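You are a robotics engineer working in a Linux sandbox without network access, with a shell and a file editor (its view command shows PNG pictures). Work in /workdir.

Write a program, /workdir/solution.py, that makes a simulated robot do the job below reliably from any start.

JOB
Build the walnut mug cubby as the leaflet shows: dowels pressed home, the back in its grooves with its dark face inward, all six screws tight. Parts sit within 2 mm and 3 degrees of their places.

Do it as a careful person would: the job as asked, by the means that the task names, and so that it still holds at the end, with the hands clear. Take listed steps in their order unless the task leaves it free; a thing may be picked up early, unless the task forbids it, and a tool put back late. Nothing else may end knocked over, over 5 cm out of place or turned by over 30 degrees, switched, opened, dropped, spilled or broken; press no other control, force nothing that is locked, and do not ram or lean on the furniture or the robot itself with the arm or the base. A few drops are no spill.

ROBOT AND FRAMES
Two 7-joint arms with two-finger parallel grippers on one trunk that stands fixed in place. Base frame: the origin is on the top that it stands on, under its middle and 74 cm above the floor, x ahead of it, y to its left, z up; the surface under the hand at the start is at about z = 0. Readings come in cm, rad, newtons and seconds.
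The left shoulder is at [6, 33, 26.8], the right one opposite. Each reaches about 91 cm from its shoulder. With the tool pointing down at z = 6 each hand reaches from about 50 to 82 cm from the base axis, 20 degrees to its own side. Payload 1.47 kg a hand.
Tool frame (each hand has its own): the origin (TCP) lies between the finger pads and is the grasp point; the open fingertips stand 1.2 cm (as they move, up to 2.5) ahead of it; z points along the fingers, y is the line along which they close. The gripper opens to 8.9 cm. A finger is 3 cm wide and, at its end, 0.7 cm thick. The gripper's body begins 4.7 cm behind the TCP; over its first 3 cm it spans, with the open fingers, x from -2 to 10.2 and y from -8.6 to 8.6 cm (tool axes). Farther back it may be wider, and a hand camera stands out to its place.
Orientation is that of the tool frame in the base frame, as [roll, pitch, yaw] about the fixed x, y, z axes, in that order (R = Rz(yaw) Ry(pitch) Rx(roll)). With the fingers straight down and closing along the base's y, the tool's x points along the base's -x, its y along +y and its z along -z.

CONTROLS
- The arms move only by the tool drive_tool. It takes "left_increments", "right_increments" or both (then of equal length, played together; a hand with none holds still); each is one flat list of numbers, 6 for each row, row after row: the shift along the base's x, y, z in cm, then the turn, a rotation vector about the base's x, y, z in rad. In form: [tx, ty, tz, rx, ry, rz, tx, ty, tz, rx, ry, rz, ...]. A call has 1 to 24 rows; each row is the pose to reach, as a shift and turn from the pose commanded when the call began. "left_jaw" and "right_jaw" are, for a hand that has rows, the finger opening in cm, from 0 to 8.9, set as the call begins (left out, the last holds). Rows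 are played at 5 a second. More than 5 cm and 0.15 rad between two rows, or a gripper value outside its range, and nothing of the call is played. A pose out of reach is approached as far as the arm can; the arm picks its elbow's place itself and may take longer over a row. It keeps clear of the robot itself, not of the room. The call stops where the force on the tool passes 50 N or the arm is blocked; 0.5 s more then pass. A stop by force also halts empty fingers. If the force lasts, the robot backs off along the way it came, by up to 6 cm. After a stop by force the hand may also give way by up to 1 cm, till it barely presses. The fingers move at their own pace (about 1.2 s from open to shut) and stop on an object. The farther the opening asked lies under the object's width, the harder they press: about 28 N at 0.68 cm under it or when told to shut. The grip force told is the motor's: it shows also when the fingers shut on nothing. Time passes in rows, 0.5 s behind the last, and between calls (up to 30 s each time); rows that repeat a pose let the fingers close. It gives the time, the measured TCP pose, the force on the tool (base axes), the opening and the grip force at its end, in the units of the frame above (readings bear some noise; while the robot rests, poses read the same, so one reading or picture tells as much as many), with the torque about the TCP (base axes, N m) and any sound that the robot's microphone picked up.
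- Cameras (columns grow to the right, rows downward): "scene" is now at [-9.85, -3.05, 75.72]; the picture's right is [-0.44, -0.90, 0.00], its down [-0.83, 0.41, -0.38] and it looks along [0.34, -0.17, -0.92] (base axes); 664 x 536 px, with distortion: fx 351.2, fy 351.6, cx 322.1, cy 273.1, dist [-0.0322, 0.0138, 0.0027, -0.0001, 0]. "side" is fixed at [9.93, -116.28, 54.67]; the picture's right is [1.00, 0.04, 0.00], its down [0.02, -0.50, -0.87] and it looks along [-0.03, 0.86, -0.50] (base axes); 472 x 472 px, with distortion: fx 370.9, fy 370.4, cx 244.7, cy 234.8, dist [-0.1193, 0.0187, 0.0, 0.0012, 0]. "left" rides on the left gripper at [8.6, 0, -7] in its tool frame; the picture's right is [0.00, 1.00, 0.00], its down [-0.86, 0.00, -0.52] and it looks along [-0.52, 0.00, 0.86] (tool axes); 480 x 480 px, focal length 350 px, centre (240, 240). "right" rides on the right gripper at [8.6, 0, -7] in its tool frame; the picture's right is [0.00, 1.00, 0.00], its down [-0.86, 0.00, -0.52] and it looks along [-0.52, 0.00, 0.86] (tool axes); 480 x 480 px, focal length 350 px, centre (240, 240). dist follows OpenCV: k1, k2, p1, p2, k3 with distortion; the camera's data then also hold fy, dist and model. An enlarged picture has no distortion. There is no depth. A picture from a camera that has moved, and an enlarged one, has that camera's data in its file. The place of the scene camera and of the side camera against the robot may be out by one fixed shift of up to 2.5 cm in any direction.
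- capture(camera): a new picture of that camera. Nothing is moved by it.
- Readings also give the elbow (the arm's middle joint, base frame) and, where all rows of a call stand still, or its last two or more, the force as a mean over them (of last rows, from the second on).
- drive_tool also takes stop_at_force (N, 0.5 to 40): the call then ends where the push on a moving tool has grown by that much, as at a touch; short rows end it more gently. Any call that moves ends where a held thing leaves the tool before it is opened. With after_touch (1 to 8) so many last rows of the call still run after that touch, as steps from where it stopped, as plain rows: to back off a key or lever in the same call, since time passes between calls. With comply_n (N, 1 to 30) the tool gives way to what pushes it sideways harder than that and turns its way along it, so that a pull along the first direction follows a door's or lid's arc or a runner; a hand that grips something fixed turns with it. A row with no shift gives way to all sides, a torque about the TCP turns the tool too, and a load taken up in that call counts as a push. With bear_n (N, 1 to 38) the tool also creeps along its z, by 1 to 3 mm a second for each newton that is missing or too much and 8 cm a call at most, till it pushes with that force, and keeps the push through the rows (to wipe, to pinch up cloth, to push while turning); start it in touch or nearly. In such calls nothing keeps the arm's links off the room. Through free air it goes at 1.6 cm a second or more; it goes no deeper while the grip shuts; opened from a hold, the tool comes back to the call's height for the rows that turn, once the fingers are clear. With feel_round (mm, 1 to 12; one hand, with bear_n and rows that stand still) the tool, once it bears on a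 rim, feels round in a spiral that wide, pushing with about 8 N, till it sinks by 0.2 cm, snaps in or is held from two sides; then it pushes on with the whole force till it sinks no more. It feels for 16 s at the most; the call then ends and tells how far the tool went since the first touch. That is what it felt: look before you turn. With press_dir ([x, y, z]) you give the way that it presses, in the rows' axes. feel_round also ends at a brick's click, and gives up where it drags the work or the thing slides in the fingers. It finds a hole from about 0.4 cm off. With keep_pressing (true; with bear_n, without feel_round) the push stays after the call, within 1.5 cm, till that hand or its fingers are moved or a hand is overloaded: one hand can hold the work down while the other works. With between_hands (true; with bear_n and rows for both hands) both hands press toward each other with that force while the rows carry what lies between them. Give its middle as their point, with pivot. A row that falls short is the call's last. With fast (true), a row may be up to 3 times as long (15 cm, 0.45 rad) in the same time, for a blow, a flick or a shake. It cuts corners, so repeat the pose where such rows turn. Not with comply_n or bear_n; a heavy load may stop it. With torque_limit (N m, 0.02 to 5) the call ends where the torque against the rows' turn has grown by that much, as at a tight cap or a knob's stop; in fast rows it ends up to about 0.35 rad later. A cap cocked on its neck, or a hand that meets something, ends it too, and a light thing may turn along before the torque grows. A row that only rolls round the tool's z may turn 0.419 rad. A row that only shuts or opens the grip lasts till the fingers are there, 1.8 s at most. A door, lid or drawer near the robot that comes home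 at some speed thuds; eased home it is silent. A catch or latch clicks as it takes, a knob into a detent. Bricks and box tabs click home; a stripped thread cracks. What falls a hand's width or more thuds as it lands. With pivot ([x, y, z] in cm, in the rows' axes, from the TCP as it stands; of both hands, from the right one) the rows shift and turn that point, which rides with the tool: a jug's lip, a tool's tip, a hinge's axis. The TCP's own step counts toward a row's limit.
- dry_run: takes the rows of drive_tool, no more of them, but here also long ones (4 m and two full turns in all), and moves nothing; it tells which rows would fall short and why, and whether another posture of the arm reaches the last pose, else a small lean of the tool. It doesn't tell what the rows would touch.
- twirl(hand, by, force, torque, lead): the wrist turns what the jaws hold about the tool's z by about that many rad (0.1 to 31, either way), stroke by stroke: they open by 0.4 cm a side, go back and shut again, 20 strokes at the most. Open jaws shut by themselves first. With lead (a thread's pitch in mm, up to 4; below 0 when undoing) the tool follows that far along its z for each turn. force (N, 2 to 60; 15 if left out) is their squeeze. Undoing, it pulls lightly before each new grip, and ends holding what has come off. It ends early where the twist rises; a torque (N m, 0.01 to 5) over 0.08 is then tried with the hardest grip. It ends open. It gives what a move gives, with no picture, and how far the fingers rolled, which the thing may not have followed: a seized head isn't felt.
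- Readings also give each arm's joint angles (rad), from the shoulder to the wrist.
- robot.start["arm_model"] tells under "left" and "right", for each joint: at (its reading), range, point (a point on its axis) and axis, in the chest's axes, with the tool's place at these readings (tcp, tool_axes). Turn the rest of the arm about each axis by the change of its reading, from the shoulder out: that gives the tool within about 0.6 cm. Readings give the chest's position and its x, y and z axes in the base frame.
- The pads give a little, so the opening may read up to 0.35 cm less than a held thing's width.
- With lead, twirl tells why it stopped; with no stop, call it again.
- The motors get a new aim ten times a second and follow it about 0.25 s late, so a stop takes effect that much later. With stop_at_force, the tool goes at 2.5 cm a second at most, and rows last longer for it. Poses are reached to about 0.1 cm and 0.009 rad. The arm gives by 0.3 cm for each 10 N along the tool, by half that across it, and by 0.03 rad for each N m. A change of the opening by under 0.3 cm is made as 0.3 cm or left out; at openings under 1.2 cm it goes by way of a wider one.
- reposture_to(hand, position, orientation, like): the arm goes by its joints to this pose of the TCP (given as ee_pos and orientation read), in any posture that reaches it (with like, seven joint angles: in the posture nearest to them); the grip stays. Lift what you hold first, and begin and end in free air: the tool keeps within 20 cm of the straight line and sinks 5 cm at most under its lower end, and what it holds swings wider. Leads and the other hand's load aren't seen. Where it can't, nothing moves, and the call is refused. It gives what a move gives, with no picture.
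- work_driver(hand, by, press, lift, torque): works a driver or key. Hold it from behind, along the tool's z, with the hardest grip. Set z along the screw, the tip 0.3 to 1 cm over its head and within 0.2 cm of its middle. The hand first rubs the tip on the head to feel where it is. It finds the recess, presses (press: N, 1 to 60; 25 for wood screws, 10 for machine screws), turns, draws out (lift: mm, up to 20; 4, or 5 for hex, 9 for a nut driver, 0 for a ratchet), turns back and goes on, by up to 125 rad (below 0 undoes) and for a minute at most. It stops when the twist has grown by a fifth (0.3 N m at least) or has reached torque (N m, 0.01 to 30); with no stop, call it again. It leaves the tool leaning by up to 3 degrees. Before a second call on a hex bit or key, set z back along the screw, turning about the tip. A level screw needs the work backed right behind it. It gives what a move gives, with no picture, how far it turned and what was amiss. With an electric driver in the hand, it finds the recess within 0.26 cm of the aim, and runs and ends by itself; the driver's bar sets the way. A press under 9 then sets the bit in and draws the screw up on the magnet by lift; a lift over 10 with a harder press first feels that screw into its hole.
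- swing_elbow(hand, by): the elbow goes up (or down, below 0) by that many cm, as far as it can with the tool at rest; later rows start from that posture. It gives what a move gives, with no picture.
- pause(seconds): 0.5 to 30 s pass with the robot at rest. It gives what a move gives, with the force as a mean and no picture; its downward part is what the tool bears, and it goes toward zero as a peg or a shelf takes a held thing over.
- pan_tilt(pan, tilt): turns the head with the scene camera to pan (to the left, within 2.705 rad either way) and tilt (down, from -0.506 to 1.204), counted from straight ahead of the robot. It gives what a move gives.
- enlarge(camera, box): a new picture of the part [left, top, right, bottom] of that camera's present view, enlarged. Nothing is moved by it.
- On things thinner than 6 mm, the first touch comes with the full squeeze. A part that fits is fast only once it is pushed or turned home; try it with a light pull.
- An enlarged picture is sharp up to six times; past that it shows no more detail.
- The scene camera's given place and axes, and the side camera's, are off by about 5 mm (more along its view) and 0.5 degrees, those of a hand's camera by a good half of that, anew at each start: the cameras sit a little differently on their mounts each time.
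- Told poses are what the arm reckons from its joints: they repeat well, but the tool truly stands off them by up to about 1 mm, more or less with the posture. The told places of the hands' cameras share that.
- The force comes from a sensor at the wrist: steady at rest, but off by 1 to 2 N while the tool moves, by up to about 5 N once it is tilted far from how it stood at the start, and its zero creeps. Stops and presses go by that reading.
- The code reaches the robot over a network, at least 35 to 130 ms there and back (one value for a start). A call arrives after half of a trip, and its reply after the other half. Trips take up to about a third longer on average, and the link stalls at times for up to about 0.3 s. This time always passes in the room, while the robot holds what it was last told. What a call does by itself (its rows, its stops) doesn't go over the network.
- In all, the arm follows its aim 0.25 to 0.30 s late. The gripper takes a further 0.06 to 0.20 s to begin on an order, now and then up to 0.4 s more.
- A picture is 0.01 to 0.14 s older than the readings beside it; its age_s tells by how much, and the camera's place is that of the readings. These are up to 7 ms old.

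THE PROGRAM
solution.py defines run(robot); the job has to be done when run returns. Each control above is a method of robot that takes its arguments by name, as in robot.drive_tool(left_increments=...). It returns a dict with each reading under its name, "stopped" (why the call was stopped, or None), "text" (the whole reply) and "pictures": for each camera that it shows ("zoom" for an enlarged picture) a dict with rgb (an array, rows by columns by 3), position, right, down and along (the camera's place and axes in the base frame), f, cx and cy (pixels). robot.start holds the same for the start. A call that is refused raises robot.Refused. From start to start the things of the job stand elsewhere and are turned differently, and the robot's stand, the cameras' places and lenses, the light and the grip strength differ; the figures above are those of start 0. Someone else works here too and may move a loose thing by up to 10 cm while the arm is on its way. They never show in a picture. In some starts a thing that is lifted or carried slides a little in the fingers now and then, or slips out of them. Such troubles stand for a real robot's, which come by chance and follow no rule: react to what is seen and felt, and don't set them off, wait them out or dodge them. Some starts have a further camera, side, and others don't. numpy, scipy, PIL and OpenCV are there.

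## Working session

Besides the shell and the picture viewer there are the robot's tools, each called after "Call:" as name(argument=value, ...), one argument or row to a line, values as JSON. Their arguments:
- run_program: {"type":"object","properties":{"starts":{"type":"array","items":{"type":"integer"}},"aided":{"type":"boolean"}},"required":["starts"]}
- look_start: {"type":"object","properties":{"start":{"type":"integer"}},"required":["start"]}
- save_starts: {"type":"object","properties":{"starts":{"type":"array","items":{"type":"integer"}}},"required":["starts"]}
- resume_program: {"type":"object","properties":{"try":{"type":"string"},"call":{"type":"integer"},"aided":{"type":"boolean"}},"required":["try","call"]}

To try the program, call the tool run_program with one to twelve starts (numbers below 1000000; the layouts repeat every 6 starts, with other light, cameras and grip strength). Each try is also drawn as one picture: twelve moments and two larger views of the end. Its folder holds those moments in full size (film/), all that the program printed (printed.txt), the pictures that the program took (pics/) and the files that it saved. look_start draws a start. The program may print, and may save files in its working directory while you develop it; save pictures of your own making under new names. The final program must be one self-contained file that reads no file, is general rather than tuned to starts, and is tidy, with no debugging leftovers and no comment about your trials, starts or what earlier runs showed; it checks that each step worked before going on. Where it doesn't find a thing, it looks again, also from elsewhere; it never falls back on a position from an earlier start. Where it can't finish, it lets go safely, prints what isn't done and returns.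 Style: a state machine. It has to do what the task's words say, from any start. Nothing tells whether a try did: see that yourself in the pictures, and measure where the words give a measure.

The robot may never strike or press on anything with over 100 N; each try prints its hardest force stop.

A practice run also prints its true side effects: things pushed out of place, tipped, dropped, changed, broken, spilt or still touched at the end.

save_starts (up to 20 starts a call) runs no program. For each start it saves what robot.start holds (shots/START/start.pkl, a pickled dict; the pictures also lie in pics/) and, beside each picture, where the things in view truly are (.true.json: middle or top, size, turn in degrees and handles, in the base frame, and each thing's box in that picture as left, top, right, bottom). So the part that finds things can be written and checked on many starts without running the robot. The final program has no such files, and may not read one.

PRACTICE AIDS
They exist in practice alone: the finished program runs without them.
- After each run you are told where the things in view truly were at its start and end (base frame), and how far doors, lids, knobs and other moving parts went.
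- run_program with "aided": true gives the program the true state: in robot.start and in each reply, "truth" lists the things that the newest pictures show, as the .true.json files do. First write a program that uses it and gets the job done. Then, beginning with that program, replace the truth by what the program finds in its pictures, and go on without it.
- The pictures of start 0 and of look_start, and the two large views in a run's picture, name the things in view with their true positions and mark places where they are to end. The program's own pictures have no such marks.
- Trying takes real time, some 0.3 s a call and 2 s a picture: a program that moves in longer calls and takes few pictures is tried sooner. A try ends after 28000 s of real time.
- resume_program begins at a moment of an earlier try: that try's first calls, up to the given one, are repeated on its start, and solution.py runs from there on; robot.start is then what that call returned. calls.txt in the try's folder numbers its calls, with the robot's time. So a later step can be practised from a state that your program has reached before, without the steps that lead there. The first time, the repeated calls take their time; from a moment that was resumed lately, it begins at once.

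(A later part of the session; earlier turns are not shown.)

```bash
cd /workdir/dev; cat a_core.py
```

```text
"""Builds the walnut mug cubby: dowels, sides, divider, back, top and six screws, in the leaflet's order.

Lengths are in cm, angles in rad, forces in N. A pose is a 4 x 4 matrix in the base frame.
"""
import cv2
import numpy as np
from scipy import ndimage
from scipy.optimize import least_squares

X, Y, Z = np.eye(3)
rad = np.radians


class Trouble(Exception):
    """A step did not work out."""


# ---------------------------------------------------------------- poses

def unit(v):
    v = np.asarray(v, float)
    return v / np.linalg.norm(v)


def turn(vector):
    return cv2.Rodrigues(np.array(vector, float))[0]


def turn_vector(R):
    skew = np.array([R[2, 1] - R[1, 2], R[0, 2] - R[2, 0], R[1, 0] - R[0, 1]]) / 2
    sine, cosine = np.linalg.norm(skew), (np.trace(R) - 1) / 2
    if sine < 1e-4:
        return skew if cosine > 0 else cv2.Rodrigues(np.array(R, float))[0].ravel()
    return skew / sine * np.arctan2(sine, cosine)


def nearest_rotation(M):
    U, _, V = np.linalg.svd(M)
    return U @ V


def pose(point=(0, 0, 0), R=np.eye(3)):
    T = np.eye(4)
    T[:3, :3], T[:3, 3] = R, point
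    return T


def flat(x, y, yaw, z=0.0):
    return pose((x, y, z), turn(yaw * Z))


def yaw_of(T):
    return np.arctan2(T[1, 0], T[0, 0])


def wrap(angle):
    return (angle + np.pi) % (2 * np.pi) - np.pi


def inverse(T):
    return pose(-T[:3, :3].T @ T[:3, 3], T[:3, :3].T)


def apply(T, points):
    return np.asarray(points, float) @ T[:3, :3].T + T[:3, 3]


def shifted(T, by):
    return pose(T[:3, 3] + by, T[:3, :3])


def turned(T, vector, about):
    R = turn(vector)
    return pose(about + R @ (T[:3, 3] - about), R @ T[:3, :3])


def aimed(point, along, camera_side):
    """The tool pose at a point, with the fingers along one direction and the camera toward another."""
    z = unit(along)
    x = unit(np.asarray(camera_side, float) - z * (z @ camera_side))
    return pose(point, np.c_[x, np.cross(z, x), z])


def viewpoint(eye, target, up):
    """The tool pose that has its camera at the eye, looking at the target, with `up` at the top of the picture."""
    along = unit(np.asarray(target, float) - eye)
    down = -unit(np.asarray(up, float) - along * (along @ up))
    return pose(eye, np.c_[np.cross(down, along), down, along]) @ inverse(MOUNT)


def difference(A, B):
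    """The shift and the turn, in base axes, that take pose A to pose B."""
    return np.r_[B[:3, 3] - A[:3, 3], turn_vector(B[:3, :3] @ A[:3, :3].T)]


def moved(T, step):
    return pose(T[:3, 3] + step[:3], turn(step[3:]) @ T[:3, :3])


def between(A, B, shift, angle):
    """Evenly spaced poses after A up to B, at most this far apart."""
    step = difference(A, B)
    count = int(max(1, np.ceil(np.linalg.norm(step[:3]) / shift), np.ceil(np.linalg.norm(step[3:]) / angle)))
    return [moved(A, step * (i + 1) / count) for i in range(count)]


def from_angles(point, angles):
    return pose(point, turn(angles[2] * Z) @ turn(angles[1] * Y) @ turn(angles[0] * X))


def to_angles(T):
    yaw = yaw_of(T)
    R = turn(-yaw * Z) @ T[:3, :3]
    return [float(np.arctan2(-R[1, 2], R[1, 1])), float(np.arctan2(-R[2, 0], R[0, 0])), float(yaw)]


def floats(values):
    return [float(v) for v in np.ravel(values)]


# ---------------------------------------------------------------- the robot's shape

MOUNT = pose((8.6, 0.0, -6.95), nearest_rotation(np.array([[0, 1, 0], [-.856, 0, -.517], [-.517, 0, .856]]).T))
FRAME, FOCAL = 480, 350
TIP = 2.55
WIDE_OPEN = 8.9
MAST = [(pose((0, 0, 3.5)), (5, 5, 3.5)), (pose((-1, 0, 9)), (8.5, 2.8, 2.3)),
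        (pose((-4.5, 0, 43), turn(-0.185 * Y)), (2.2, 2.2, 34))]


def hand_balls(opening):
    """Balls (x, y, z, radius in the tool frame) that cover the gripper and its camera."""
    balls = [(0, 0, -15, 4.2), (-4, 0, -10.3, 2.6), (9.6, 0, -8.5, 2.1), (6.3, 0, -11, 1.5)]
    for s in (-1, 1):
        finger = s * (opening / 2 + 0.6)
        balls += [(0.4, 2.2 * s, -7.6, 3.3), (0.2, 1.2 * s, -11.5, 3.9), (0, s * (4.2 + 0.4 * opening), -5.3, 1.5),
                  (0, finger, -1.8, 1.6), (0, finger, 1.0, 1.6)]
    return np.array(balls, float)


def box_balls(T, half, spacing=2.5):
    """Balls that fill a board or a bar."""
    radius = min(half)
    axes = [np.linspace(radius - h, h - radius, int(np.ceil(2 * (h - radius) / spacing)) + 1) for h in half]
    points = np.stack(np.meshgrid(*axes), -1).reshape(-1, 3)
    return np.c_[apply(T, points), np.full(len(points), radius + 0.2)]


def box_distance(points, T, half):
    outside = np.abs((points - T[:3, 3]) @ T[:3, :3]) - half
    return np.linalg.norm(np.maximum(outside, 0), axis=-1) + np.minimum(outside.max(-1), 0)


def ball_gap(points, radii, other_points, other_radii):
    apart = np.linalg.norm(points[..., :, None, :] - other_points[..., None, :, :], axis=-1)
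    return (apart - radii[:, None] - other_radii).min((-1, -2))


class Arm:
    """Kinematics of one arm, for many postures at once."""

    def __init__(self, model, chest):
        self.zero = np.array(model["at"])
        self.low, self.high = np.array(model["range"]).T
        self.points = apply(chest, model["point"])
        self.axes = np.array([unit(a) for a in model["axis"]]) @ chest[:3, :3].T
        self.tool = chest @ pose(model["tcp"], nearest_rotation(np.array(model["tool_axes"]).T))
        self.skew = np.array([np.cross(np.eye(3), a) for a in self.axes])
        self.shoulder = self.points[0]
        shoulder, _, upper, elbow, wrist, _, flange = self.points
        fore = wrist + self.axes[4] * ((elbow - wrist) @ self.axes[4])
        along = self.tool[:3, 2]
        balls = [(0, shoulder * (1, 1, f), 5.5) for f in (0.1, 0.35, 0.6, 0.8)]
        balls += [(0, shoulder + s * self.axes[1], 6.0) for s in (-4.5, 4.5)]
        balls += [(1, shoulder + f * (upper - shoulder), 5.8) for f in (0.3, 0.55, 0.8)]
        self.root = len(balls)
        balls += [(2, elbow + s * self.axes[3], 5.8) for s in (-4.5, 4.5)]
        balls += [(4, fore + f * (wrist - fore), 5.3) for f in (0, 0.2, 0.4, 0.6, 0.8)]
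        self.outer = len(balls)
        balls += [(4, wrist + s * self.axes[5], 5.0) for s in (-3, 3)]
        balls += [(5, flange - d * along, 4.3) for d in (12, 8, 4)]
        self.ball_links, self.ball_points, self.ball_radii = (np.array(v) for v in zip(*balls))

    def links(self, Q):
        R, t = np.tile(np.eye(3), (len(Q), 1, 1)), np.zeros((len(Q), 3))
        turns, shifts = [], []
        for point, K, change in zip(self.points, self.skew, (Q - self.zero).T):
            pivot = R @ point + t
            R = R @ (np.eye(3) + np.sin(change)[:, None, None] * K + (1 - np.cos(change))[:, None, None] * (K @ K))
            t = pivot - R @ point
            turns.append(R)
            shifts.append(t)
        return np.stack(turns, 1), np.stack(shifts, 1)

    def forward(self, q):
        R, t = self.links(np.array([q]))
        return pose(t[0, -1], R[0, -1]) @ self.tool

    def balls(self, Q, on_tool):
        R, t = self.links(np.atleast_2d(Q))
        arm = np.einsum("nbij,bj->nbi", R[:, self.ball_links], self.ball_points) + t[:, self.ball_links]
        hand = np.einsum("nij,bj->nbi", R[:, -1], apply(self.tool, on_tool[:, :3])) + t[:, -1, None]
        return np.concatenate([arm, hand], 1), np.r_[self.ball_radii, on_tool[:, 3]]

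    def room(self, Q):
        """How far each posture stays from the joints' limits; the elbow may come closer to its own."""
        return (np.minimum(Q - self.low, self.high - Q) + (0, 0, 0, 0.17, 0, 0, 0)).min(1)

    def solve(self, T, Q, steps, free=np.ones(7)):
        """Moves the postures Q toward the pose T; also tells which of them get there."""
        Q = np.array(Q, float)
        for _ in range(steps):
            R, t = self.links(Q)
            tcp, axes = R[:, -1] @ self.tool[:3, 3] + t[:, -1], R[:, -1] @ self.tool[:3, :3]
            twist = np.cross(axes.transpose(0, 2, 1), T[:3, :3].T).sum(1) / 2
            error = np.c_[(T[:3, 3] - tcp) / 30, twist]
            A = np.einsum("nkij,kj->nki", R, self.axes)
            P = np.einsum("nkij,kj->nki", R, self.points) + t
            J = np.concatenate([np.cross(A, tcp[:, None] - P) / 30, A], 2) * free[:, None]
            move = (J @ np.linalg.solve(J.transpose(0, 2, 1) @ J + 1e-3 * np.eye(6), error[..., None]))[..., 0]
            move *= np.minimum(1, 0.5 / (np.abs(move).max(1) + 1e-9))[:, None]
            Q = np.clip(Q + move, self.low + 0.03, self.high - 0.03)
        upright = np.einsum("nij,ij->n", axes, T[:3, :3]) > 2
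        return Q, upright & (np.linalg.norm(error, axis=1) < 2e-3)

    def postures(self, T):
        """Distinct postures that reach the pose T with the elbow up and the wrist bent the usual way."""
        rng = np.random.default_rng(0)
        seeds = rng.uniform([-1.8, -0.9, 0, 1.2, -2.6, 0.5, -2.8], [1.8, 0.8, 0, 2.8, 2.6, 2.4, 2.8], (70, 7))
        seeds[:, 2] = np.resize([0, 0, 0, 0.4, -0.4], len(seeds))
        Q, good = self.solve(T, seeds, 30, np.array([1, 1, 0, 1, 1, 1, 1.0]))
        found = []
        for q in Q[good & (Q[:, 5] > 0.2) & (Q[:, 3] > 0.6) & (np.abs(Q[:, 0]) < 2.3)]:
            if all(np.abs(q - other).max() > 0.1 for other in found):
                found.append(q)
        return np.array(found).reshape(-1, 7)


class Hand:
    """One arm with its gripper and camera: it plans its ways and makes the robot's calls."""

    def __init__(self, cell, name):
        start = cell.robot.start
        chest = pose(start["chest position"], nearest_rotation(np.array(start["chest axes"]).T))
        self.cell, self.name = cell, name
        self.arm = Arm(cell.arm_model[name], chest)
        self.base = self.arm.shoulder * (1, 1, 0)
        self.side = np.sign(self.base[1])
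        self.held, self.load = None, np.zeros((0, 4))
        self.camera_error, self.table_colour = np.eye(4), np.ones(3)
        self.rng = np.random.default_rng(1)
        self.aim = self.T

    def reading(self, key):
        return np.array(self.cell.reply[f"{self.name}_{key}"], float)

    @property
    def T(self):
        return from_angles(self.reading("ee_pos"), self.reading("orientation"))

    @property
    def q(self):
        return self.reading("joint angles")

    @property
    def opening(self):
        return float(self.reading("opening"))

    @property
    def force(self):
        return self.reading("wrist_force")

    @property
    def other(self):
        return next(hand for hand in self.cell.hands if hand is not self)

    def carry(self, T=None, half=None):
        """Notes the box, in the tool frame, that the hand holds; without one, that it holds nothing."""
        self.held, self.load = (None, np.zeros((0, 4))) if T is None else ((T, half), box_balls(T, half))

    def outline(self, Q):
        return self.arm.balls(Q, np.r_[hand_balls(self.opening), self.load])

    # planning

    def clearance(self, Q, touching=False):
        """The least gap to anything for each posture; with touching, the fingers and the load don't count."""
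        arm = self.arm
        points, radii = self.outline(Q)
        body = len(arm.ball_radii) + len(hand_balls(0))
        if touching:
            keep = np.r_[np.ones(len(arm.ball_radii), bool), hand_balls(0)[:, 2] < -7]
            points, radii = points[:, :body][:, keep], radii[:body][keep]
        moving, moving_radii = points[:, 6:], radii[6:]
        gap = (moving[..., 2] - moving_radii).min(1)
        for T, half in self.cell.obstacles():
            gap = np.minimum(gap, (box_distance(moving, T, half) - moving_radii).min(1))
        other, other_radii = self.other.outline(self.other.q)
        if touching:
            other, other_radii = other[:, :body], other_radii[:body]
        gap = np.minimum(gap, ball_gap(moving, moving_radii, other, other_radii))
        root = slice(0, arm.root)
        gap = np.minimum(gap, ball_gap(points[:, arm.outer:], radii[arm.outer:], points[:, root], radii[root]) + 1)
        if len(radii) > body:
            fore = slice(arm.root, arm.outer + 2)
            gap = np.minimum(gap, ball_gap(points[:, body:], radii[body:], points[:, fore], radii[fore]))
        return gap

    def rate(self, poses):
        """The best posture for the first pose from which straight moves reach the others, and its cost."""
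        arm = self.arm
        Q = arm.postures(poses[0])
        if not len(Q):
            return None, np.inf
        cost = 2.5 * np.abs(Q[:, 2]) + 0.1 * np.abs(Q - self.q).sum(1) + 2 * np.maximum(np.abs(Q[:, 1]) - 1.2, 0)
        gap, room, now = self.clearance(Q), arm.room(Q), Q
        cost[gap < 0.2] = np.inf
        for A, B in zip(poses, poses[1:]):
            for T in between(A, B, 4.0, 0.2):
                now, good = arm.solve(T, now, 6)
                near = self.clearance(now, touching=True)
                cost[~good | (near < -0.3)] = np.inf
                gap, room = np.minimum(gap, near + 1), np.minimum(room, arm.room(now))
        cost += 0.5 * np.maximum(2.5 - gap, 0) + 8 * np.maximum(0.25 - room, 0)
        best = int(np.argmin(cost))
        return Q[best], cost[best]

    def choose(self, options, good_enough=0.9):
        """The index of the best of some pose sequences; earlier ones are preferred."""
        costs = []
        for poses in options:
            costs.append(self.rate(poses)[1] + 0.1 * len(costs))
            if costs[-1] < good_enough:
                break
        if not np.isfinite(min(costs)):
            raise Trouble(f"the {self.name} hand can't reach its place")
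        return int(np.argmin(costs))

    def path(self, goal):
        """Postures from the present one to the goal with free straight ways between them."""
        start, arm = self.q, self.arm
        ends = np.array([start, goal])
        end_gaps = self.clearance(ends)

        def free(a, b, margin):
            Q = np.linspace(a, b, int(np.abs(b - a).max() / 0.04) + 2)
            from_ends = np.abs(Q[:, None] - ends).max(2)
            need = np.minimum(margin, (end_gaps - 0.15 + 6 * np.maximum(from_ends - 0.05, 0)).min(1))
            return all((self.clearance(Q[k::3]) >= need[k::3]).all() for k in range(min(3, len(Q))))

        def raised(q, height):
            T = arm.forward(q)
            if T[2, 3] > height - 2:
                return []
            Q, good = arm.solve(shifted(T, (height - T[2, 3]) * Z), [q], 25)
            return [Q[0]] if good[0] and Q[0, 5] > 0.2 else []

        for margin in (4.0, 2.5):
            for height in (0, 16, 28, 38, 50):
                way = [start, *raised(start, height), *raised(goal, height), goal]
                if all(free(a, b, margin) for a, b in zip(way, way[1:])):
                    if len(way) > 2 and free(way[0], way[2], margin):
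                        del way[1]
                    return way
        return self.wander(start, goal, lambda a, b: free(a, b, 2.5))

    def wander(self, start, goal, free):
        """Grows a tree of postures from either end until they meet, and shortens the way through them."""
        trees = [[(start, None)], [(goal, None)]]
        for k in range(700):
            spread = (0.3 + k / 400) * np.array([1, .7, .1, 1, .6, .6, .8])
            sample = start + self.rng.random() * (goal - start) + self.rng.normal(size=7) * spread
            sample, tips = np.clip(sample, self.arm.low + 0.1, self.arm.high - 0.1), []
            sample[5] = max(sample[5], 0.4)
            for tree in trees:
                node = min(tree, key=lambda n: np.linalg.norm(n[0] - sample))
                reach = np.linalg.norm(sample - node[0])
                if free(node[0], sample):
                    tree.append((sample, node))
                    tips.append(tree[-1])
                elif reach > 0.35 and free(node[0], part := node[0] + (sample - node[0]) * 0.35 / reach):
                    tree.append((part, node))
            if len(tips) == 2:
                break
        else:
            raise Trouble(f"the {self.name} hand finds no free way")
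        halves = [[], []]
        for half, node in zip(halves, tips):
            while node is not None:
                half.append(node[0])
                node = node[1]
        way = halves[0][::-1] + halves[1][1:]
        for _ in range(40):
            i = self.rng.integers(1, len(way) - 1)
            middle = way[i] + self.rng.uniform(0.2, 0.6) * ((way[i - 1] + way[i + 1]) / 2 - way[i])
            if len(way) > 3 and free(way[i - 1], way[i + 1]):
                del way[i]
            elif free(way[i - 1], middle) and free(middle, way[i + 1]):
                way[i] = middle
        return way

    # moving

    def travel(self, T, *then):
        """Goes through free air to T, in a posture from which straight moves reach the further poses."""
        goal, cost = self.rate([T, *then])
        if not np.isfinite(cost):
            raise Trouble(f"the {self.name} hand can't reach its place")
        for _ in range(4):
            way = self.path(goal)
            if all(self.sweep(q) for q in way[1:]):
                return
        raise Trouble(f"the {self.name} hand doesn't get to its place")

    def sweep(self, goal):
        """Leads the tool along the way on which all joints turn evenly to this posture."""
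        pace, swing = (3.0, 0.11) if len(self.load) else (4.5, 0.14)
        poses = [self.arm.forward(q) for q in np.linspace(self.q, goal, 31)]
        steps = np.array([difference(A, B) for A, B in zip(poses, poses[1:])])
        effort = np.maximum(np.linalg.norm(steps[:, :3], axis=1) / pace, np.linalg.norm(steps[:, 3:], axis=1) / swing)
        effort = np.r_[0, np.cumsum(effort + 1e-6)]
        marks = np.interp(np.linspace(0, effort[-1], int(1.05 * effort[-1]) + 2)[1:], effort, np.linspace(0, 1, 31))
        stopped = self.follow([self.arm.forward(self.q + f * (goal - self.q)) for f in marks], 4.9, 0.149)
        if stopped and self.cell.reply["stopped"] and "force" in stopped:
            raise Trouble(f"the {self.name} hand met something on its way")
        if not stopped and self.strays_from(goal):
            self.reposture(goal)
        return not stopped and not self.strays_from(goal)

    def strays_from(self, posture):
        off = self.q - posture
        return max(abs(off[0]), abs(off[2])) > 0.45 or np.abs(off[3:]).max() > 0.6

    def reposture(self, q):
        T = self.arm.forward(q)
        try:
            self.cell.call("reposture_to", hand=self.name, position=floats(T[:3, 3]), orientation=to_angles(T),
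                           like=floats(q))
            self.aim = self.T
        except self.cell.robot.Refused:
            pass

    def drive(self, poses, **options):
        """One call of drive_tool through these poses; gives the reason why it fell short, or None."""
        options[f"{self.name}_increments"] = floats([difference(self.aim, T) for T in poses])
        stopped = self.cell.call("drive_tool", **options)["stopped"]
        off, free = difference(self.T, poses[-1]), "bear_n" not in options and np.linalg.norm(self.force) < 15
        if not stopped and free and (np.linalg.norm(off[:3]) > 1.5 or np.linalg.norm(off[3:]) > 0.1):
            stopped = "out of reach"
        self.aim = self.T if stopped or "bear_n" in options else poses[-1]
        return stopped

    def follow(self, poses, pace=3.0, swing=0.1, **options):
        """Goes straight from pose to pose, at most `pace` cm and `swing` rad a row."""
        rows = [T for A, B in zip([self.aim, *poses], poses) for T in between(A, B, pace, swing)]
        for batch in np.array_split(rows, (len(rows) + 23) // 24):
            stopped = self.drive(batch, **options)
            if stopped:
                return stopped
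        return None

    def line(self, T, pace=3.0, swing=0.1):
        """Goes straight to T through free air and makes up for what it falls short."""
        stopped = self.follow([T], pace, swing)
        for _ in range(2):
            off = difference(self.T, T)
            if stopped or (np.linalg.norm(off[:3]) < 0.13 and np.linalg.norm(off[3:]) < 0.012):
                break
            self.aim = self.T
            stopped = self.follow([T], pace, swing)
        if stopped:
            raise Trouble(f"the {self.name} hand was stopped: {stopped}")

    def touch(self, T, force, pace=0.5):
        """Goes straight toward T; tells whether something stopped it before."""
        return bool(self.follow([T], pace, 0.03, stop_at_force=force))

    def wiggle(self, T, sway):
        """Goes slowly to T while swaying to and fro."""
        step = difference(self.aim, T)
        self.drive([shifted(moved(self.aim, step * k / 24), np.sin(k * np.pi / 3) * sway) for k in range(1, 25)])

    def bear(self, force, direction, seconds=2.0, **options):
        return self.drive([self.aim] * min(24, int(5 * seconds)), bear_n=force, press_dir=floats(direction), **options)

    def jaw(self, opening):
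        self.drive([self.aim], **{f"{self.name}_jaw": float(opening)})
        return self.opening

    def look(self, points=None, border=1.5):
        """A picture of this hand's camera; with points, of the part that holds them, enlarged."""
        self.cell.call("pause", seconds=0.5)
        if points is not None:
            in_camera = apply(inverse(self.T @ MOUNT), np.reshape(points, (-1, 3)))
            depth = np.maximum(in_camera[:, 2:], 1)
            pixels, reach = FRAME / 2 + FOCAL * in_camera[:, :2] / depth, FOCAL * border / depth
            low, high = np.clip([(pixels - reach).min(0), (pixels + reach).max(0)], 0, FRAME)
            size = max((high - low).max(), FRAME / 6)
            if size < 0.8 * FRAME:
                corner = np.clip((low + high - size) / 2, 0, FRAME - size)
                box = [int(v) for v in (*corner, *(corner + size))]
                return self.view(self.cell.call("enlarge", camera=self.name, box=box)["pictures"]["zoom"])
        return self.view(self.cell.call("capture", camera=self.name)["pictures"][self.name])

    def view(self, picture):
        return View(picture, self.camera_error, self.table_colour, self.opening)

    def tool_in(self, view):
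        """This hand's pose when a picture was just taken; its own camera tells that most exactly."""
        return view.tool if np.linalg.norm((view.tool - self.T)[:3, 3]) < 1 else self.T


class Cell:
    """The robot with both hands, and the boxes that they must keep clear of."""

    def __init__(self, robot):
        self.robot, self.reply = robot, robot.start
        self.arm_model = robot.start["arm_model"]
        self.boxes = {"mast": MAST}
        self.hands = [Hand(self, "left"), Hand(self, "right")]

    def call(self, name, **arguments):
        reply = getattr(self.robot, name)(**arguments)
        if "left_ee_pos" in reply:
            self.reply = reply
        return reply

    def obstacles(self):
        return [(T, np.array(half)) for boxes in self.boxes.values() for T, half in boxes]
```

```bash
cd /workdir/dev; cat kit.py b_vision.py
```

```text
# ---------------------------------------------------------------- the kit
# The cubby's frame lies under the middle of its bottom: x toward its back, y to the left, z up.
# A part's frame lies in its middle, with the axes that it has in the finished cubby.

THICK, HEIGHT = 1.6, 18.3
UPPER = THICK + HEIGHT
HALF = {"bottom": (7.5, 17, 0.8), "left side": (7.5, 0.8, 9.15), "right side": (7.5, 0.8, 9.15),
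        "divider": (6.85, 0.8, 9.15), "back": (0.15, 15.9, 9.65), "top": (7.5, 17, 0.8)}
PLACE = {"bottom": (0, 0, 0.8), "left side": (0, 16.2, 10.75), "right side": (0, -16.2, 10.75),
         "divider": (-0.65, 0, 10.75), "back": (6.57, 0, 10.75), "top": (0, 0, 20.7)}
HOLES = {part: [(x, PLACE[part][1], THICK) for x in (-4.8, 3.5)] for part in ("left side", "right side", "divider")}

# The rack's frame: x along its boards, y across them, z up from the table.
SLOT = {"back": -11.15, "right side": -6.0, "divider": -0.5, "left side": 5.0, "top": 11.0}
RACK_FLOOR = 0.8


def in_rack(part, slot=None):
    """The pose of a part in the rack's frame."""
    axes = {"back": np.c_[Y, -X, Z], "top": np.c_[Z, -X, -Y]}.get(part, np.c_[Z, -Y, X])
    return pose((0, SLOT[slot or part], RACK_FLOOR + (np.abs(axes) @ HALF[part])[2]), axes)



RACK_BASE = [(pose((0, 0, 0.4)), (7, 14.5, 0.4))] + [(pose((x, 0, 2)), (1.5, 14.5, 2)) for x in (-5.5, 5.5)]
STAND = (pose((0, 0, 1.55)), (3, 9, 1.55))
BLOCK = (pose((0, 0, 3.5)), (3.5, 9.5, 3.5))
DRIVER = (pose((0, 0, 15.9)), (2.1, 2.1, 6.7))
LEAFLET = [(x, y, z) for x, z in ((-9.65, 0), (9.65, 0), (0, 26.5)) for y in (-21, 21)]
LEAFLET_STEPS = [(pose((0, 0, z + 3.3)), (9.65 * (1 - z / 26.5), 21, 3.3)) for z in (0, 6.6, 13.2, 19.9)]
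STAND_PINS = (pose((0, 0, 3.8)), (1.9, 7.9, 0.7))
BLOCK_TOOLS = (pose((0, 0, 13.3)), (2, 6.5, 6.5))
HOLE_RADIUS = 0.39
PINS = [(x, y) for x in (-1.5, 1.5) for y in (-7.5, -4.5, -1.5, 1.5, 4.5, 7.5)]
SCREW_HEAD, DOWEL_TOP = 3.95, 4.5
DOWEL, DOWEL_HOME = 3.0, 3.5

# The tool's pose from a dowel's top: it leans, so that the arm also reaches the holes near its own base.
DOWEL_GRIP = aimed((0, 0, -1.0), turn(rad(15) * Y) @ -Z, X) @ pose((-0.6, 0, -TIP))

# The tool's poses from a board's frame: in the rack, at the dowel end, and at the upper end.
RACK_GRIP = {"left side": aimed((6.5, 0, 1.5), -X, Z), "right side": aimed((8.1, 0, 1.5), -X, Z),
             "divider": aimed((6.3, 0, 1.5), -X, Z), "back": aimed((0, 0, 8.3), -Z, -Y), "top": aimed((6.2, 0, 0), -X, -Y)}
FOOT_GRIP = aimed((-1, 0, -7.65), Z, -X)
HEAD_GRIP = aimed((0.3, 0, 7.6), -Z, X)

# ---------------------------------------------------------------- seeing

class View:
    """A picture of a hand's camera, with the camera's pose and the tool's. Colours count from the table's."""

    def __init__(self, picture, camera_error, table_colour, opening):
        axes = nearest_rotation(np.c_[picture["right"], picture["down"], picture["along"]])
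        self.picture, self.told = picture, pose(picture["position"], axes)
        self.T, self.tool = self.told @ camera_error, self.told @ inverse(MOUNT)
        self.f, self.centre = picture["f"], np.array([picture["cx"], picture["cy"]], float)
        self.rgb = cv2.GaussianBlur(np.asarray(picture["rgb"], np.float32), (0, 0), 0.8)
        self.size = np.array(self.rgb.shape[1::-1])
        colour = self.rgb / table_colour * np.mean(table_colour) + 12
        self.grey = colour.mean(2)
        self.red, self.yellow = np.moveaxis(np.log(colour[..., :2] / colour[..., 1:]), 2, 0)
        self.unwooden = 2.5 * (colour[..., 1] - colour[..., 0])
        reach = TIP - 1.3 * (opening / WIDE_OPEN) ** 2
        self.fingers = [(self.tool @ pose((0, s * (opening / 2 + 0.8), reach - 4)), (1.8, 0.95, 4.2)) for s in (-1, 1)]

    def pixels(self, in_camera):
        return self.centre + self.f * in_camera[..., :2] / np.maximum(in_camera[..., 2:], 0.1)

    def project(self, points):
        return self.pixels(apply(inverse(self.T), points))

    def inside(self, pixels, border=3):
        return ((pixels > border) & (pixels < self.size - 1 - border)).all(-1)

    def at_height(self, pixels, z):
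        rays = np.concatenate([(pixels - self.centre) / self.f, np.ones(np.shape(pixels)[:-1] + (1,))], -1)
        rays = rays @ self.T[:3, :3].T
        return self.T[:3, 3] + rays * ((z - self.T[2, 3]) / np.minimum(rays[..., 2], -1e-3))[..., None]

    def meets(self, points, boxes):
        """How far before each point, in cm, the line of sight through it first meets one of the boxes."""
        before = np.full(len(points), -np.inf)
        for T, half in boxes:
            eye = apply(inverse(T), self.T[:3, 3])
            ray = apply(inverse(T), points) - eye + 1e-9
            a, b = (np.negative(half) - eye) / ray, (np.array(half) - eye) / ray
            enter, leave = np.minimum(a, b).max(-1), np.maximum(a, b).min(-1)
            hit = (enter < leave) & (leave > 0)
            before = np.maximum(before, np.where(hit, (1 - enter) * np.linalg.norm(ray, axis=-1), -np.inf))
        return before

    def sees(self, points, boxes=()):
        """Which points lie in the picture and are hidden neither by the fingers nor by these boxes."""
        return self.inside(self.project(points)) & (self.meets(points, [*self.fingers, *boxes]) < 0.25)


def table_colour(views):
    """The commonest colour in the middle of the table."""
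    points = np.mgrid[0:60, -36:36, 0:1].reshape(3, -1).T.astype(float)
    colours = np.concatenate([view.rgb[tuple(view.project(points[view.sees(points)]).astype(int).T[::-1])]
                              for view in views])
    colours = np.log(colours + 1)
    middle = np.median(colours, 0)
    for spread in (0.3, 0.15, 0.08):
        off = colours - middle
        middle = colours[np.abs(off - 0.7 * off.mean(1, keepdims=True)).max(1) < spread].mean(0)
    return np.exp(middle)


def corners(T, half):
    return apply(T, np.mgrid[-1:2:2, -1:2:2, -1:2:2].reshape(3, -1).T * half)


def is_wood(view):
    return view.red > 0.1


def is_pale_wood(view):
    return (view.red > 0.08) & (view.yellow > 0.08) & (view.grey > 0.4 * np.percentile(view.grey, 70))


def is_yellow(view):
    return view.yellow > 0.65


def is_not_table(view):
    return np.hypot(cv2.blur(view.red, (5, 5)), cv2.blur(view.yellow, (5, 5))) > 0.04


# For each thing: its colour, the bounds of x and y, the turns and the spacing to try, and the least score to accept.
SEARCH = {"rack": (is_wood, (10, -90), (50, 90), range(-36, 37, 12), 5.0, 0.65),
          "cubby": (is_wood, (10, -70), (50, 70), (-30, 0, 30), 4.0, 0.7),
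          "driver": (is_yellow, (0, -95), (60, 95), (0,), 2.5, 0.35),
          "block": (is_wood, (0, -95), (60, 95), range(-60, 91, 30), 2.5, 0.55),
          "stand": (is_pale_wood, (-3, -95), (50, 95), range(-60, 91, 30), 2.5, 0.6),
          "leaflet": (is_not_table, (38, -60), (72, 60), (-20, 0, 20), 6.0, 0.3)}


class Silhouettes:
    """Finds where on the table a thing stands by laying its shape over the patches of its colour."""

    SHRINK = 3

    def __init__(self, views, colour, solids, hiders=()):
        self.views, self.solids = views, [np.array(solid, float) for solid in solids]
        self.middle = np.concatenate(self.solids).mean(0)
        self.masks = [cv2.resize(colour(view).astype(np.float32), tuple(view.size // self.SHRINK),
                                 interpolation=cv2.INTER_AREA) for view in views]
        self.clear = [1 - self.draw(view, [corners(*box) for box in (*view.fingers, *hiders)]) for view in views]

    def draw(self, view, solids):
        canvas = np.zeros(view.size[::-1] // self.SHRINK, np.uint8)
        for solid in solids:
            outline = cv2.convexHull(np.clip((view.project(solid) / self.SHRINK - 0.5) * 8, -3e4, 3e4).astype(np.int32))
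            cv2.fillConvexPoly(canvas, outline, 1, shift=3)
        return canvas

    def score(self, place):
        """The share of the colour inside the shape, less its share in a band around it."""
        T, sums = flat(*place), np.zeros(4)
        solids = [apply(T, solid) for solid in self.solids]
        for view, mask, clear in zip(self.views, self.masks, self.clear):
            if view.inside(view.project(apply(T, self.middle)), -0.25 * view.size[0]):
                shape = self.draw(view, solids)
                band = (cv2.dilate(shape, np.ones((7, 7))) - shape) & clear
                shape &= clear
                sums += [cv2.mean(mask, shape)[0] * shape.sum(), shape.sum(), cv2.mean(mask, band)[0] * band.sum(), band.sum()]
        return sums[0] / (sums[1] + 15) - (sums[2] + 10) / (sums[3] + 20)

    def find(self, low, high, yaws, spacing):
        """The best pose with x and y between these bounds, and its score."""
        grid = np.mgrid[low[0]:high[0]:spacing, low[1]:high[1]:spacing, 0:1].reshape(3, -1).T
        probes = grid + (0, 0, self.middle[2])
        hits, misses = np.zeros((2, len(grid)))
        for view, mask in zip(self.views, self.masks):
            seen = view.sees(probes)
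            on = sample(cv2.dilate(mask, np.ones((3, 3))), view.project(probes) / self.SHRINK) > 0.5
            hits, misses = hits + (seen & on), misses + (seen & ~on)
        places = [(x, y, yaw) for x, y, _ in grid[hits > 2 * misses] for yaw in yaws]
        if not places:
            return None, 0.0
        best = [self.climb(np.array(place), spacing / 2) for place in sorted(places, key=self.score)[-3:]]
        score, place = max(best, key=lambda found: found[0])
        return flat(*place), score

    def climb(self, place, step):
        score, size = self.score(place), np.linalg.norm(np.ptp(np.concatenate(self.solids), axis=0)[:2]) / 2
        while step > 0.15:
            tries = place + step * np.mgrid[-1:2, -1:2, -1:2].reshape(3, -1).T * (1, 1, 1 / size)
            scores = [self.score(p) for p in tries]
            if max(scores) > score:
                score, place = max(scores), tries[int(np.argmax(scores))]
            else:
                step /= 2
        return score, place


def sample(image, pixels):
    return ndimage.map_coordinates(image, [pixels[..., 1] - 0.5, pixels[..., 0] - 0.5], order=1, mode="nearest")


RING = 16
ROUNDING = 0.12


def box_outline(T, half, eye, spacing=0.4):
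    """Rows (point, direction, way out) along the rounded edges of a box that bound it as seen from the eye."""
    facing, core = apply(inverse(T), eye), np.array(half) - ROUNDING
    rows = [np.zeros((0, 3, 3))]
    for axis in range(3):
        a, b = (axis + 1) % 3, (axis + 2) % 3
        reach = max(half[axis] - 0.3, 0)
        for sa, sb in ((1, 1), (1, -1), (-1, 1), (-1, -1)):
            first, second = sa * facing[a] > core[a], sb * facing[b] > core[b]
            if first != second:
                edge = np.zeros((max(int(2 * reach / spacing) + 1, 8 * (reach > 0)), 3, 3))
                edge[:, 0, axis], edge[:, 1, axis] = np.linspace(-reach, reach, len(edge)), 1
                edge[:, 0, a], edge[:, 0, b] = sa * core[a], sb * core[b]
                out = unit(np.cross(edge[0, 1], edge[0, 0] - facing))
                edge[:, 2] = out * np.sign(sa * out[a] + sb * out[b])
                edge[:, 0] += ROUNDING * edge[:, 2]
                rows.append(edge)
    rows = np.concatenate(rows) @ T[:3, :3].T
    rows[:, 0] += T[:3, 3]
    return rows


def ring_outline(centres, radius):
    """The same for level circles."""
    angles = np.linspace(0, 2 * np.pi, RING, endpoint=False)
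    out = np.c_[np.cos(angles), np.sin(angles), 0 * angles]
    rows = [np.stack([c + radius * out, np.cross(Z, out), out], 1) for c in np.reshape(centres, (-1, 3))]
    return np.concatenate([np.zeros((0, 3, 3)), *rows])


class Sighting:
    """The edges of one rigid thing in one view: the outline of its boxes, or else its round spots.

    `place` gives the thing's pose from the numbers that are sought. The image is lower inside the edges."""

    def __init__(self, view, place, boxes=(), hiders=(), rings=None, image=None, camera=None, contrast=8.0):
        self.view, self.place, self.boxes, self.hiders, self.rings = view, place, boxes, hiders, rings
        self.image = image if image is not None else view.unwooden if rings is None else view.grey
        self.camera = camera or (lambda numbers: view.T)
        self.contrast = contrast

    def in_camera(self, numbers, points):
        return apply(inverse(self.camera(numbers)) @ self.place(numbers), points)

    def visible(self, T):
        """The edge rows that are in sight; of an outline, those that have no other box right beside them."""
        view, solids = self.view, [*self.hiders, *((T @ B, half) for B, half in self.boxes)]
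        if self.rings is not None:
            seen = view.sees(apply(T, self.rings[:, 0]), solids)
            return self.rings[np.repeat(seen.reshape(-1, RING).all(1), RING)]
        eye = apply(inverse(T), view.T[:3, 3])
        rows = np.concatenate([box_outline(B, half, eye) for B, half in self.boxes])
        free = [np.isinf(view.meets(apply(T, rows[:, 0] + gap * rows[:, 2]), solids)) for gap in (0.08, 0.3)]
        return rows[view.sees(apply(T, rows[:, 0]), self.hiders) & free[0] & free[1]]

    def search(self, numbers, reach):
        """Looks for each edge point within `reach` cm across the edge."""
        view, rows = self.view, self.visible(self.place(numbers))
        reach = reach if self.rings is None else min(reach, 0.5)
        points = self.in_camera(numbers, rows[:, 0])
        pixels = view.pixels(points)
        along, out = (view.pixels(self.in_camera(numbers, rows[:, 0] + 0.05 * rows[:, k])) - pixels for k in (1, 2))
        along /= np.linalg.norm(along, axis=1, keepdims=True) + 1e-9
        normal = along[:, ::-1] * (1, -1)
        normal *= np.sign((normal * out).sum(1))[:, None]
        scale = points[:, 2] / view.f
        span = int(np.clip(reach / np.median(scale), 2, 70)) + 2 if len(rows) else 2
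        offsets = np.arange(-span, span + 1)
        grid = pixels[:, None] + offsets[:, None] * normal[:, None]
        profile = np.mean([sample(self.image, grid + s * along[:, None]) for s in (-1.5, 0, 1.5)], 0)
        rise = ndimage.gaussian_filter1d(profile, 0.8, axis=1, order=1, mode="nearest") * view.inside(grid, 1)
        peaks = (rise[:, 1:-1] >= rise[:, :-2]) & (rise[:, 1:-1] > rise[:, 2:])
        best = 1 + np.argmax(peaks * rise[:, 1:-1] * (1 - 0.4 * np.abs(offsets[1:-1]) / span), 1)
        before, top, after = (rise[np.arange(len(rows)), best + k] for k in (-1, 0, 1))
        found = (top > self.contrast / 4) & (top >= np.maximum(before, after)) & (top > before + after - top)
        offset = offsets[best] + 0.5 * (before - after) / np.minimum(before - 2 * top + after, -1e-9)
        if self.rings is not None and len(rows):
            swell = np.median((offset * scale).reshape(-1, 2, RING // 2).mean(1), 1)
            offset -= np.repeat(np.clip(swell, -0.08, 0.08), RING) / scale
        self.expected, self.points = len(rows), rows[found, 0]
        self.normal, self.scale = normal[found], scale[found]
        self.target = (pixels + offset[:, None] * normal)[found]

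    def misfit(self, numbers):
        """How far, in cm, each edge point that was found lies from the model; the last number is the blur's share."""
        pixels = self.view.pixels(self.in_camera(numbers, self.points))
        blur = numbers[-1] * (self.rings is None)
        return (((pixels - self.target) * self.normal).sum(1) - blur) * self.scale

    def support(self, numbers, tolerance=0.05):
        close = np.abs(self.misfit(numbers)) < np.maximum(tolerance, 0.8 * self.scale)
        return close.sum() / max(self.expected, 1)


class Fit:
    """The numbers that lay the models of some sightings best onto their pictures."""

    def __init__(self, sightings, spread, reach):
        spread = np.r_[spread, 0.3]
        numbers = np.zeros(len(spread))
        for reach in [*np.geomspace(reach, 0.15, int(np.log(reach / 0.15) / 0.5) + 2), 0.15]:
            for sighting in sightings:
                sighting.search(numbers, reach)
            for _ in range(4):
                misfit = self.misfit(sightings, numbers)
                noise = np.maximum(reach / 5, 0.5 * np.concatenate([s.scale for s in sightings]))
                weight = 0.5 / (noise * (1 + (misfit / noise) ** 2) ** 0.7)
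                J = np.stack([self.misfit(sightings, numbers + 1e-3 * d) - misfit for d in np.diag(spread)], 1) * 1e3
                J *= weight[:, None]
                information = J.T @ J + np.eye(len(spread))
                numbers = numbers - spread * np.linalg.solve(information, J.T @ (weight * misfit) + numbers / spread)
        self.sightings, self.solution, self.numbers = sightings, numbers, numbers[:-1]
        self.doubt = (np.sqrt(np.diag(np.linalg.inv(information))) * spread)[:-1]
        self.supports = [s.support(numbers) for s in sightings]
        self.support = np.average(self.supports, weights=[s.expected + 1e-9 for s in sightings])

    def share(self, tolerance):
        """The share of the edge points in sight that lie within this distance of the model."""
        for sighting in self.sightings:
            sighting.search(self.solution, 2 * tolerance)
        close = sum(s.support(self.solution, tolerance) * s.expected for s in self.sightings)
        return close / max(sum(s.expected for s in self.sightings), 20)

    @staticmethod
    def misfit(sightings, numbers):
        return np.concatenate([s.misfit(numbers) for s in sightings])
```

```bash
cd /workdir/dev; sed -n 1,260p c_job.py
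```

```text
# ---------------------------------------------------------------- the job

class Job:
    """What is known of the things on the table, and the steps that build the cubby."""

    def __init__(self, robot):
        self.cell = Cell(robot)
        self.main, self.far = self.cell.hands
        self.place = {}
        self.racked = list(SLOT)
        self.built, self.filled = ["bottom"], []
        self.dowels, self.screws = [], []

    # the things on the table

    def shapes(self, thing):
        """The boxes that a thing consists of, in its own frame."""
        if thing == "rack":
            return RACK_BASE + [(in_rack(part), HALF[part]) for part in self.racked]
        if thing == "cubby":
            return [(pose(PLACE[part]), HALF[part]) for part in self.built]
        return {"stand": [STAND], "block": [BLOCK], "driver": [DRIVER], "leaflet": LEAFLET_STEPS}[thing]

    def boxes(self, *things):
        return [(self.place[thing] @ T, half) for thing in things if thing in self.place for T, half in self.shapes(thing)]

    def note(self, thing, T=None):
        """Keeps where a thing stands, for the arms to stay clear of it."""
        self.place[thing] = T = self.place[thing] if T is None else T
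        extra = {"stand": [STAND_PINS], "block": [BLOCK_TOOLS]}.get(thing, [])
        self.cell.boxes[thing] = self.boxes(thing) + [(T @ B, half) for B, half in extra]

    def search(self, thing, views, near=None, within=13.0):
        """Looks for a thing's shape in the views, all over the table or near a point; tells whether it is there."""
        colour, low, high, yaws, spacing, least = SEARCH[thing]
        if near is not None:
            low, high = near[:2] - within, near[:2] + within
        solids = [LEAFLET] if thing == "leaflet" else [corners(*box) for box in self.shapes(thing)]
        hiders = self.boxes(*(other for other in ("rack", "driver") if other != thing))
        hiders += self.boxes("block") if thing == "stand" else []
        T, score = Silhouettes(views, colour, solids, hiders).find(low, high, rad(yaws), spacing)
        log("search", thing, T, score)
        if score > least:
            self.note(thing, T)
        return score > least

    def survey(self):
        """Both hands look over the whole table from above."""
        cell = self.cell
        left, right = cell.hands
        cell.boxes["unseen"] = [(pose((45, 0, 13.5)), (30, 100, 13.5))]
        for hand in cell.hands:
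            hand.jaw(WIDE_OPEN)
            hand.follow([shifted(hand.T, max(40 - hand.T[2, 3], 0) * Z)], 4.5)
        pictures = {left: [], right: []}
        for x, step in ((30, 0), (38, 14), (24, -14)):
            for hand, y in ((left, 66), (right, -2), (right, -34), (right, -66), (left, 34)):
                y = np.clip(y + step, -70, 70)
                hand.travel(viewpoint((x, y, 60), (x, y, 0), X))
                pictures[hand].append(hand.look().picture)
            for hand in cell.hands:
                hand.table_colour = table_colour([hand.view(picture) for picture in pictures[hand]])
            views = [hand.view(picture) for hand in cell.hands for picture in pictures[hand]]
            for thing in SEARCH:
                if thing not in self.place and (thing != "block" or "driver" in self.place):
                    self.search(thing, views, self.place["driver"][:3, 3] if thing == "block" else None, 8.0)
            if len(self.place) == len(SEARCH):
                break
        else:
            raise Trouble("not found: " + ", ".join(thing for thing in SEARCH if thing not in self.place))
        del cell.boxes["unseen"]
        self.main, self.far = (left, right) if self.place["cubby"][1, 3] > 0 else (right, left)
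        self.park(self.far)

    def park(self, hand):
        hand.travel(aimed(hand.base + (24, 8 * hand.side, 48), -Z, X))

    def sightings(self, thing, view, camera=None):
        """A thing's outline, and the cubby's free holes; the numbers are its shift and turn on the table."""
        T = self.place[thing]
        hiders = self.boxes(*(other for other in self.place if other not in (thing, "leaflet"))) + self.loads()
        holes = [hole for part in HOLES for hole in HOLES[part] if hole not in self.filled] if thing == "cubby" else []
        return [Sighting(view, lambda n: T @ flat(*n[:3]), self.shapes(thing), hiders, rings, camera=camera)
                for rings in [None] + [ring_outline(holes, HOLE_RADIUS)] * bool(holes)]

    def loads(self):
        return [(hand.T @ hand.held[0], hand.held[1]) for hand in self.cell.hands if hand.held]

    def track(self, thing, view, reach=1.0):
        """Makes a thing's place exact; tells whether it stands about where it stood."""
        fit = Fit(self.sightings(thing, view), (0.5, 0.5, 0.03), reach)
        share = fit.share(0.25 if thing == "rack" else 0.1)
        log("track", thing, fit.numbers * (1, 1, 57.3), "share", share, fit.supports, "doubt", fit.doubt)
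        if share < 0.6 or fit.doubt[:2].max() > 0.12:
            return False
        self.note(thing, self.place[thing] @ flat(*fit.numbers))
        return True

    def find(self, thing):
        """Looks for a thing from high above, from several places if need be."""
        hand, middle = self.main, self.place[thing][:3, 3]
        for offset in ((0, 0), (8, 8), (8, -8)):
            eye = np.r_[np.array([max(middle[0], 26), middle[1]]) + offset, 52]
            hand.travel(viewpoint(eye, middle, X))
            view = hand.look()
            if self.track(thing, view) or (self.search(thing, [view], middle) and self.track(thing, view)):
                return view
        raise Trouble(f"the {thing} is not to be seen")

    def approach(self, hand, thing, options, above):
        """Takes the hand over the best of some poses in a thing's frame, looks, and gives that pose's index."""
        for _ in range(4):
            targets = [self.place[thing] @ option for option in options]
            best = hand.choose([[shifted(T, above * Z), T] for T in targets])
            hand.travel(shifted(targets[best], above * Z), targets[best])
            if not self.track(thing, hand.look()):
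                self.find(thing)
            elif np.linalg.norm((self.place[thing] @ options[best] - targets[best])[:3, 3]) < 1.2:
                return best
        raise Trouble(f"the {thing} doesn't keep its place")

    # the bottom

    def building_site(self):
        """Where both arms can work on the cubby and nothing stands in its way."""
        side, others = self.main.side, self.boxes("rack", "block", "stand", "leaflet")
        rim = np.array([(x, y, 1) for x in np.linspace(-7.5, 7.5, 5) for y in np.linspace(-17, 17, 9)])

        def cost(T):
            gap = min(box_distance(apply(T, rim), B, half).min() for B, half in others)
            return np.hypot(T[0, 3] - 28.5, (T[1, 3] - 24 * side) / 1.5) + 2 * max(4.5 - gap, 0)

        return min((flat(x, y * side, rad(4) * side) for x in np.arange(25, 30, 0.5) for y in range(19, 30)), key=cost)

    def square_up(self):
        """Slides the bottom to the building site under the shut fingertips."""
        hand, site = self.main, self.building_site()
        for _ in range(12):
            self.find("cubby")
            T = self.place["cubby"]
            spots = np.array([(0, 0, THICK), (0, 11, THICK), (0, -11, THICK)])
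            misses = np.linalg.norm(apply(site, spots) - apply(T, spots), axis=1)
            if misses.max() < 1.1:
                return
            spot = spots[0] if misses[0] > 2.0 else spots[np.argmax(misses)]
            start, goal = apply(T, spot), apply(site, spot)
            lean = 0.35 * unit((hand.base - start) * (1, 1, 0))
            press = aimed(start + 0.6 * Z, lean - Z, -lean) @ pose((0, 0, -TIP))
            hand.travel(shifted(press, 4 * Z), press, shifted(press, goal - start))
            hand.jaw(0)
            hand.line(shifted(press, Z))
            if not hand.touch(shifted(press, -0.9 * Z), 4):
                hand.line(shifted(press, 5 * Z))
                continue
            hand.drive([hand.aim] * 4 + between(hand.aim, shifted(hand.aim, goal - start), 0.6, 0.1)[:20],
                       bear_n=14, press_dir=floats(-Z))
            hand.line(shifted(hand.T, 6 * Z))
            hand.jaw(WIDE_OPEN)
        raise Trouble("the bottom doesn't come to lie where it can be worked on")

    def calibrate(self):
        """Finds how the main hand's camera sits on its mount, from looks at the bottom from several sides."""
        hand, T = self.main, self.place["cubby"]
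        views = []
        for eye, up in (((0, 0, 36), X), ((13, 0, 30), X), ((3, 17, 30), Y), ((3, -17, 30), -Y)):
            hand.travel(viewpoint(apply(T, eye), apply(T, (0, 0, THICK)), up))
            views.append(hand.look())

        def camera(k):
            return lambda n: shifted(views[k].told @ moved(np.eye(4), n[3:9]), n[9 + 3 * k:12 + 3 * k])

        sightings = [sighting for k, view in enumerate(views) for sighting in self.sightings("cubby", view, camera(k))]
        fit = Fit(sightings, (1, 1, 0.05, *[0.3] * 3, *[0.006] * 3, *[0.04] * 3 * len(views)), 1.0)
        log("calibration", fit.numbers, fit.supports, fit.doubt)
        if fit.support < 0.5:
            raise Trouble("the looks at the bottom don't agree")
        hand.camera_error = moved(np.eye(4), fit.numbers[3:9])
        self.note("cubby", T @ flat(*fit.numbers[:3]))

    # the dowels

    def sort_pins(self):
        """Tells the screws in the stand from the dowels by their colour."""
        view = self.find("stand")
        heads = apply(self.place["stand"], [(*pin, SCREW_HEAD) for pin in PINS])
        view = self.main.look(heads)
        redness = sample(view.red, view.project(heads))
        order = np.argsort(redness)
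        log("pins", redness)
        if redness[order[6]] - redness[order[5]] < 0.04:
            raise Trouble("the screws can't be told from the dowels")
        self.screws, self.dowels = [PINS[k] for k in order[:6]], [PINS[k] for k in order[6:]]

    def outward(self, thing, point, count):
        """Headings in a thing's frame, those first that point away from the main arm's base."""
        away = np.array(point[:2]) - apply(inverse(self.place[thing]), self.main.base)[:2]
        return sorted(np.arange(count) * 2 * np.pi / count, key=lambda h: -away @ (np.cos(h), np.sin(h)))

    def fetch_dowel(self):
        hand = self.main
        pin = min(self.dowels, key=lambda pin: np.linalg.norm(apply(self.place["stand"], (*pin, 0)) - hand.base))
        grips = [flat(*pin, heading, DOWEL_TOP) @ DOWEL_GRIP for heading in self.outward("stand", pin, 4)]
        hand.jaw(2.0)
        grip = grips[self.approach(hand, "stand", grips, 7)]
        grip = self.place["stand"] @ grip
        hand.line(shifted(grip, 1.6 * Z))
        hand.touch(grip, 5)
        say(hand, "at dowel")
        if hand.T[2, 3] > grip[2, 3] + 0.35:
            hand.line(shifted(grip, 5 * Z))
            raise Trouble("the fingers don't get down beside the dowel")
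        hand.jaw(0)
        self.dowel_top = inverse(hand.T) @ grip @ inverse(DOWEL_GRIP)
        hand.line(shifted(hand.aim, 5 * Z), 1.0)
        say(hand, "lifted")
        if not 0.5 < hand.opening < 1.0:
            raise Trouble("the dowel didn't come along")
        self.dowels.remove(pin)

    def set_dowel(self, hole):
        hand, grip = self.main, inverse(self.dowel_top)
        rims = [flat(*hole[:2], heading, THICK + DOWEL) @ grip for heading in self.outward("cubby", hole, 12)]
        rim = rims[self.approach(hand, "cubby", rims, 4)]
        rim = self.place["cubby"] @ rim
        hand.line(shifted(rim, 0.5 * Z))
        hand.touch(shifted(rim, -0.9 * Z), 4, 0.15)
        say(hand, "touch"); log("sunk", rim[:3, 3] - hand.T[:3, 3])
        if hand.T[2, 3] > rim[2, 3] - 0.3:
            hand.bear(10, -Z, feel_round=4)
            say(hand, "felt"); log("sunk", rim[:3, 3] - hand.T[:3, 3])
        if hand.T[2, 3] > rim[2, 3] - 0.3:
            raise Trouble("the dowel doesn't find its hole")
        hand.touch(shifted(hand.aim, -1.0 * Z), 11, 0.1)
        say(hand, "pushed"); log("sunk", rim[:3, 3] - hand.T[:3, 3])
        self.dowel_at = hand.T @ self.dowel_top
        hand.jaw(2.0)
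        hand.line(shifted(hand.aim, 2.5 * Z))
        self.filled.append(hole)

    def press_home(self, spot, R, force, sway=None):
        """Presses down on a spot with the shut fingertips, rocking along `sway`; tells whether it went home."""
        hand, home = self.main, pose(spot, R) @ pose((0, 0, -TIP))
        hand.line(shifted(home, 2.6 * Z))
        hand.jaw(0)
        rest, stalls = hand.force, 0
        hand.touch(shifted(home, -0.3 * Z), 3, 0.3)
        for _ in range(20):
            before, push = hand.T[2, 3], hand.force - rest
            goal = shifted(hand.aim, np.r_[0.035 * push[:2], -np.clip(0.03 * (force + 2 - push[2]), -0.3, 0.6)])
            rows, firm = between(hand.aim, goal, 0.25, 0.1), push[2] > 0.8 * force
            if firm and sway is not None:
                rows += [shifted(goal, np.sin(k * np.pi / 4) * sway) for k in range(1, 17)] + [goal]
            stopped = hand.drive(rows)
            height = hand.T[2, 3] - home[2, 3]
            log("   press", hand.force - rest, "height", height, stopped)
            stalls += firm and hand.T[2, 3] > before - 0.04
            if stopped or height < -0.6 or stalls > (height > 0.05) * 2:
                break
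```

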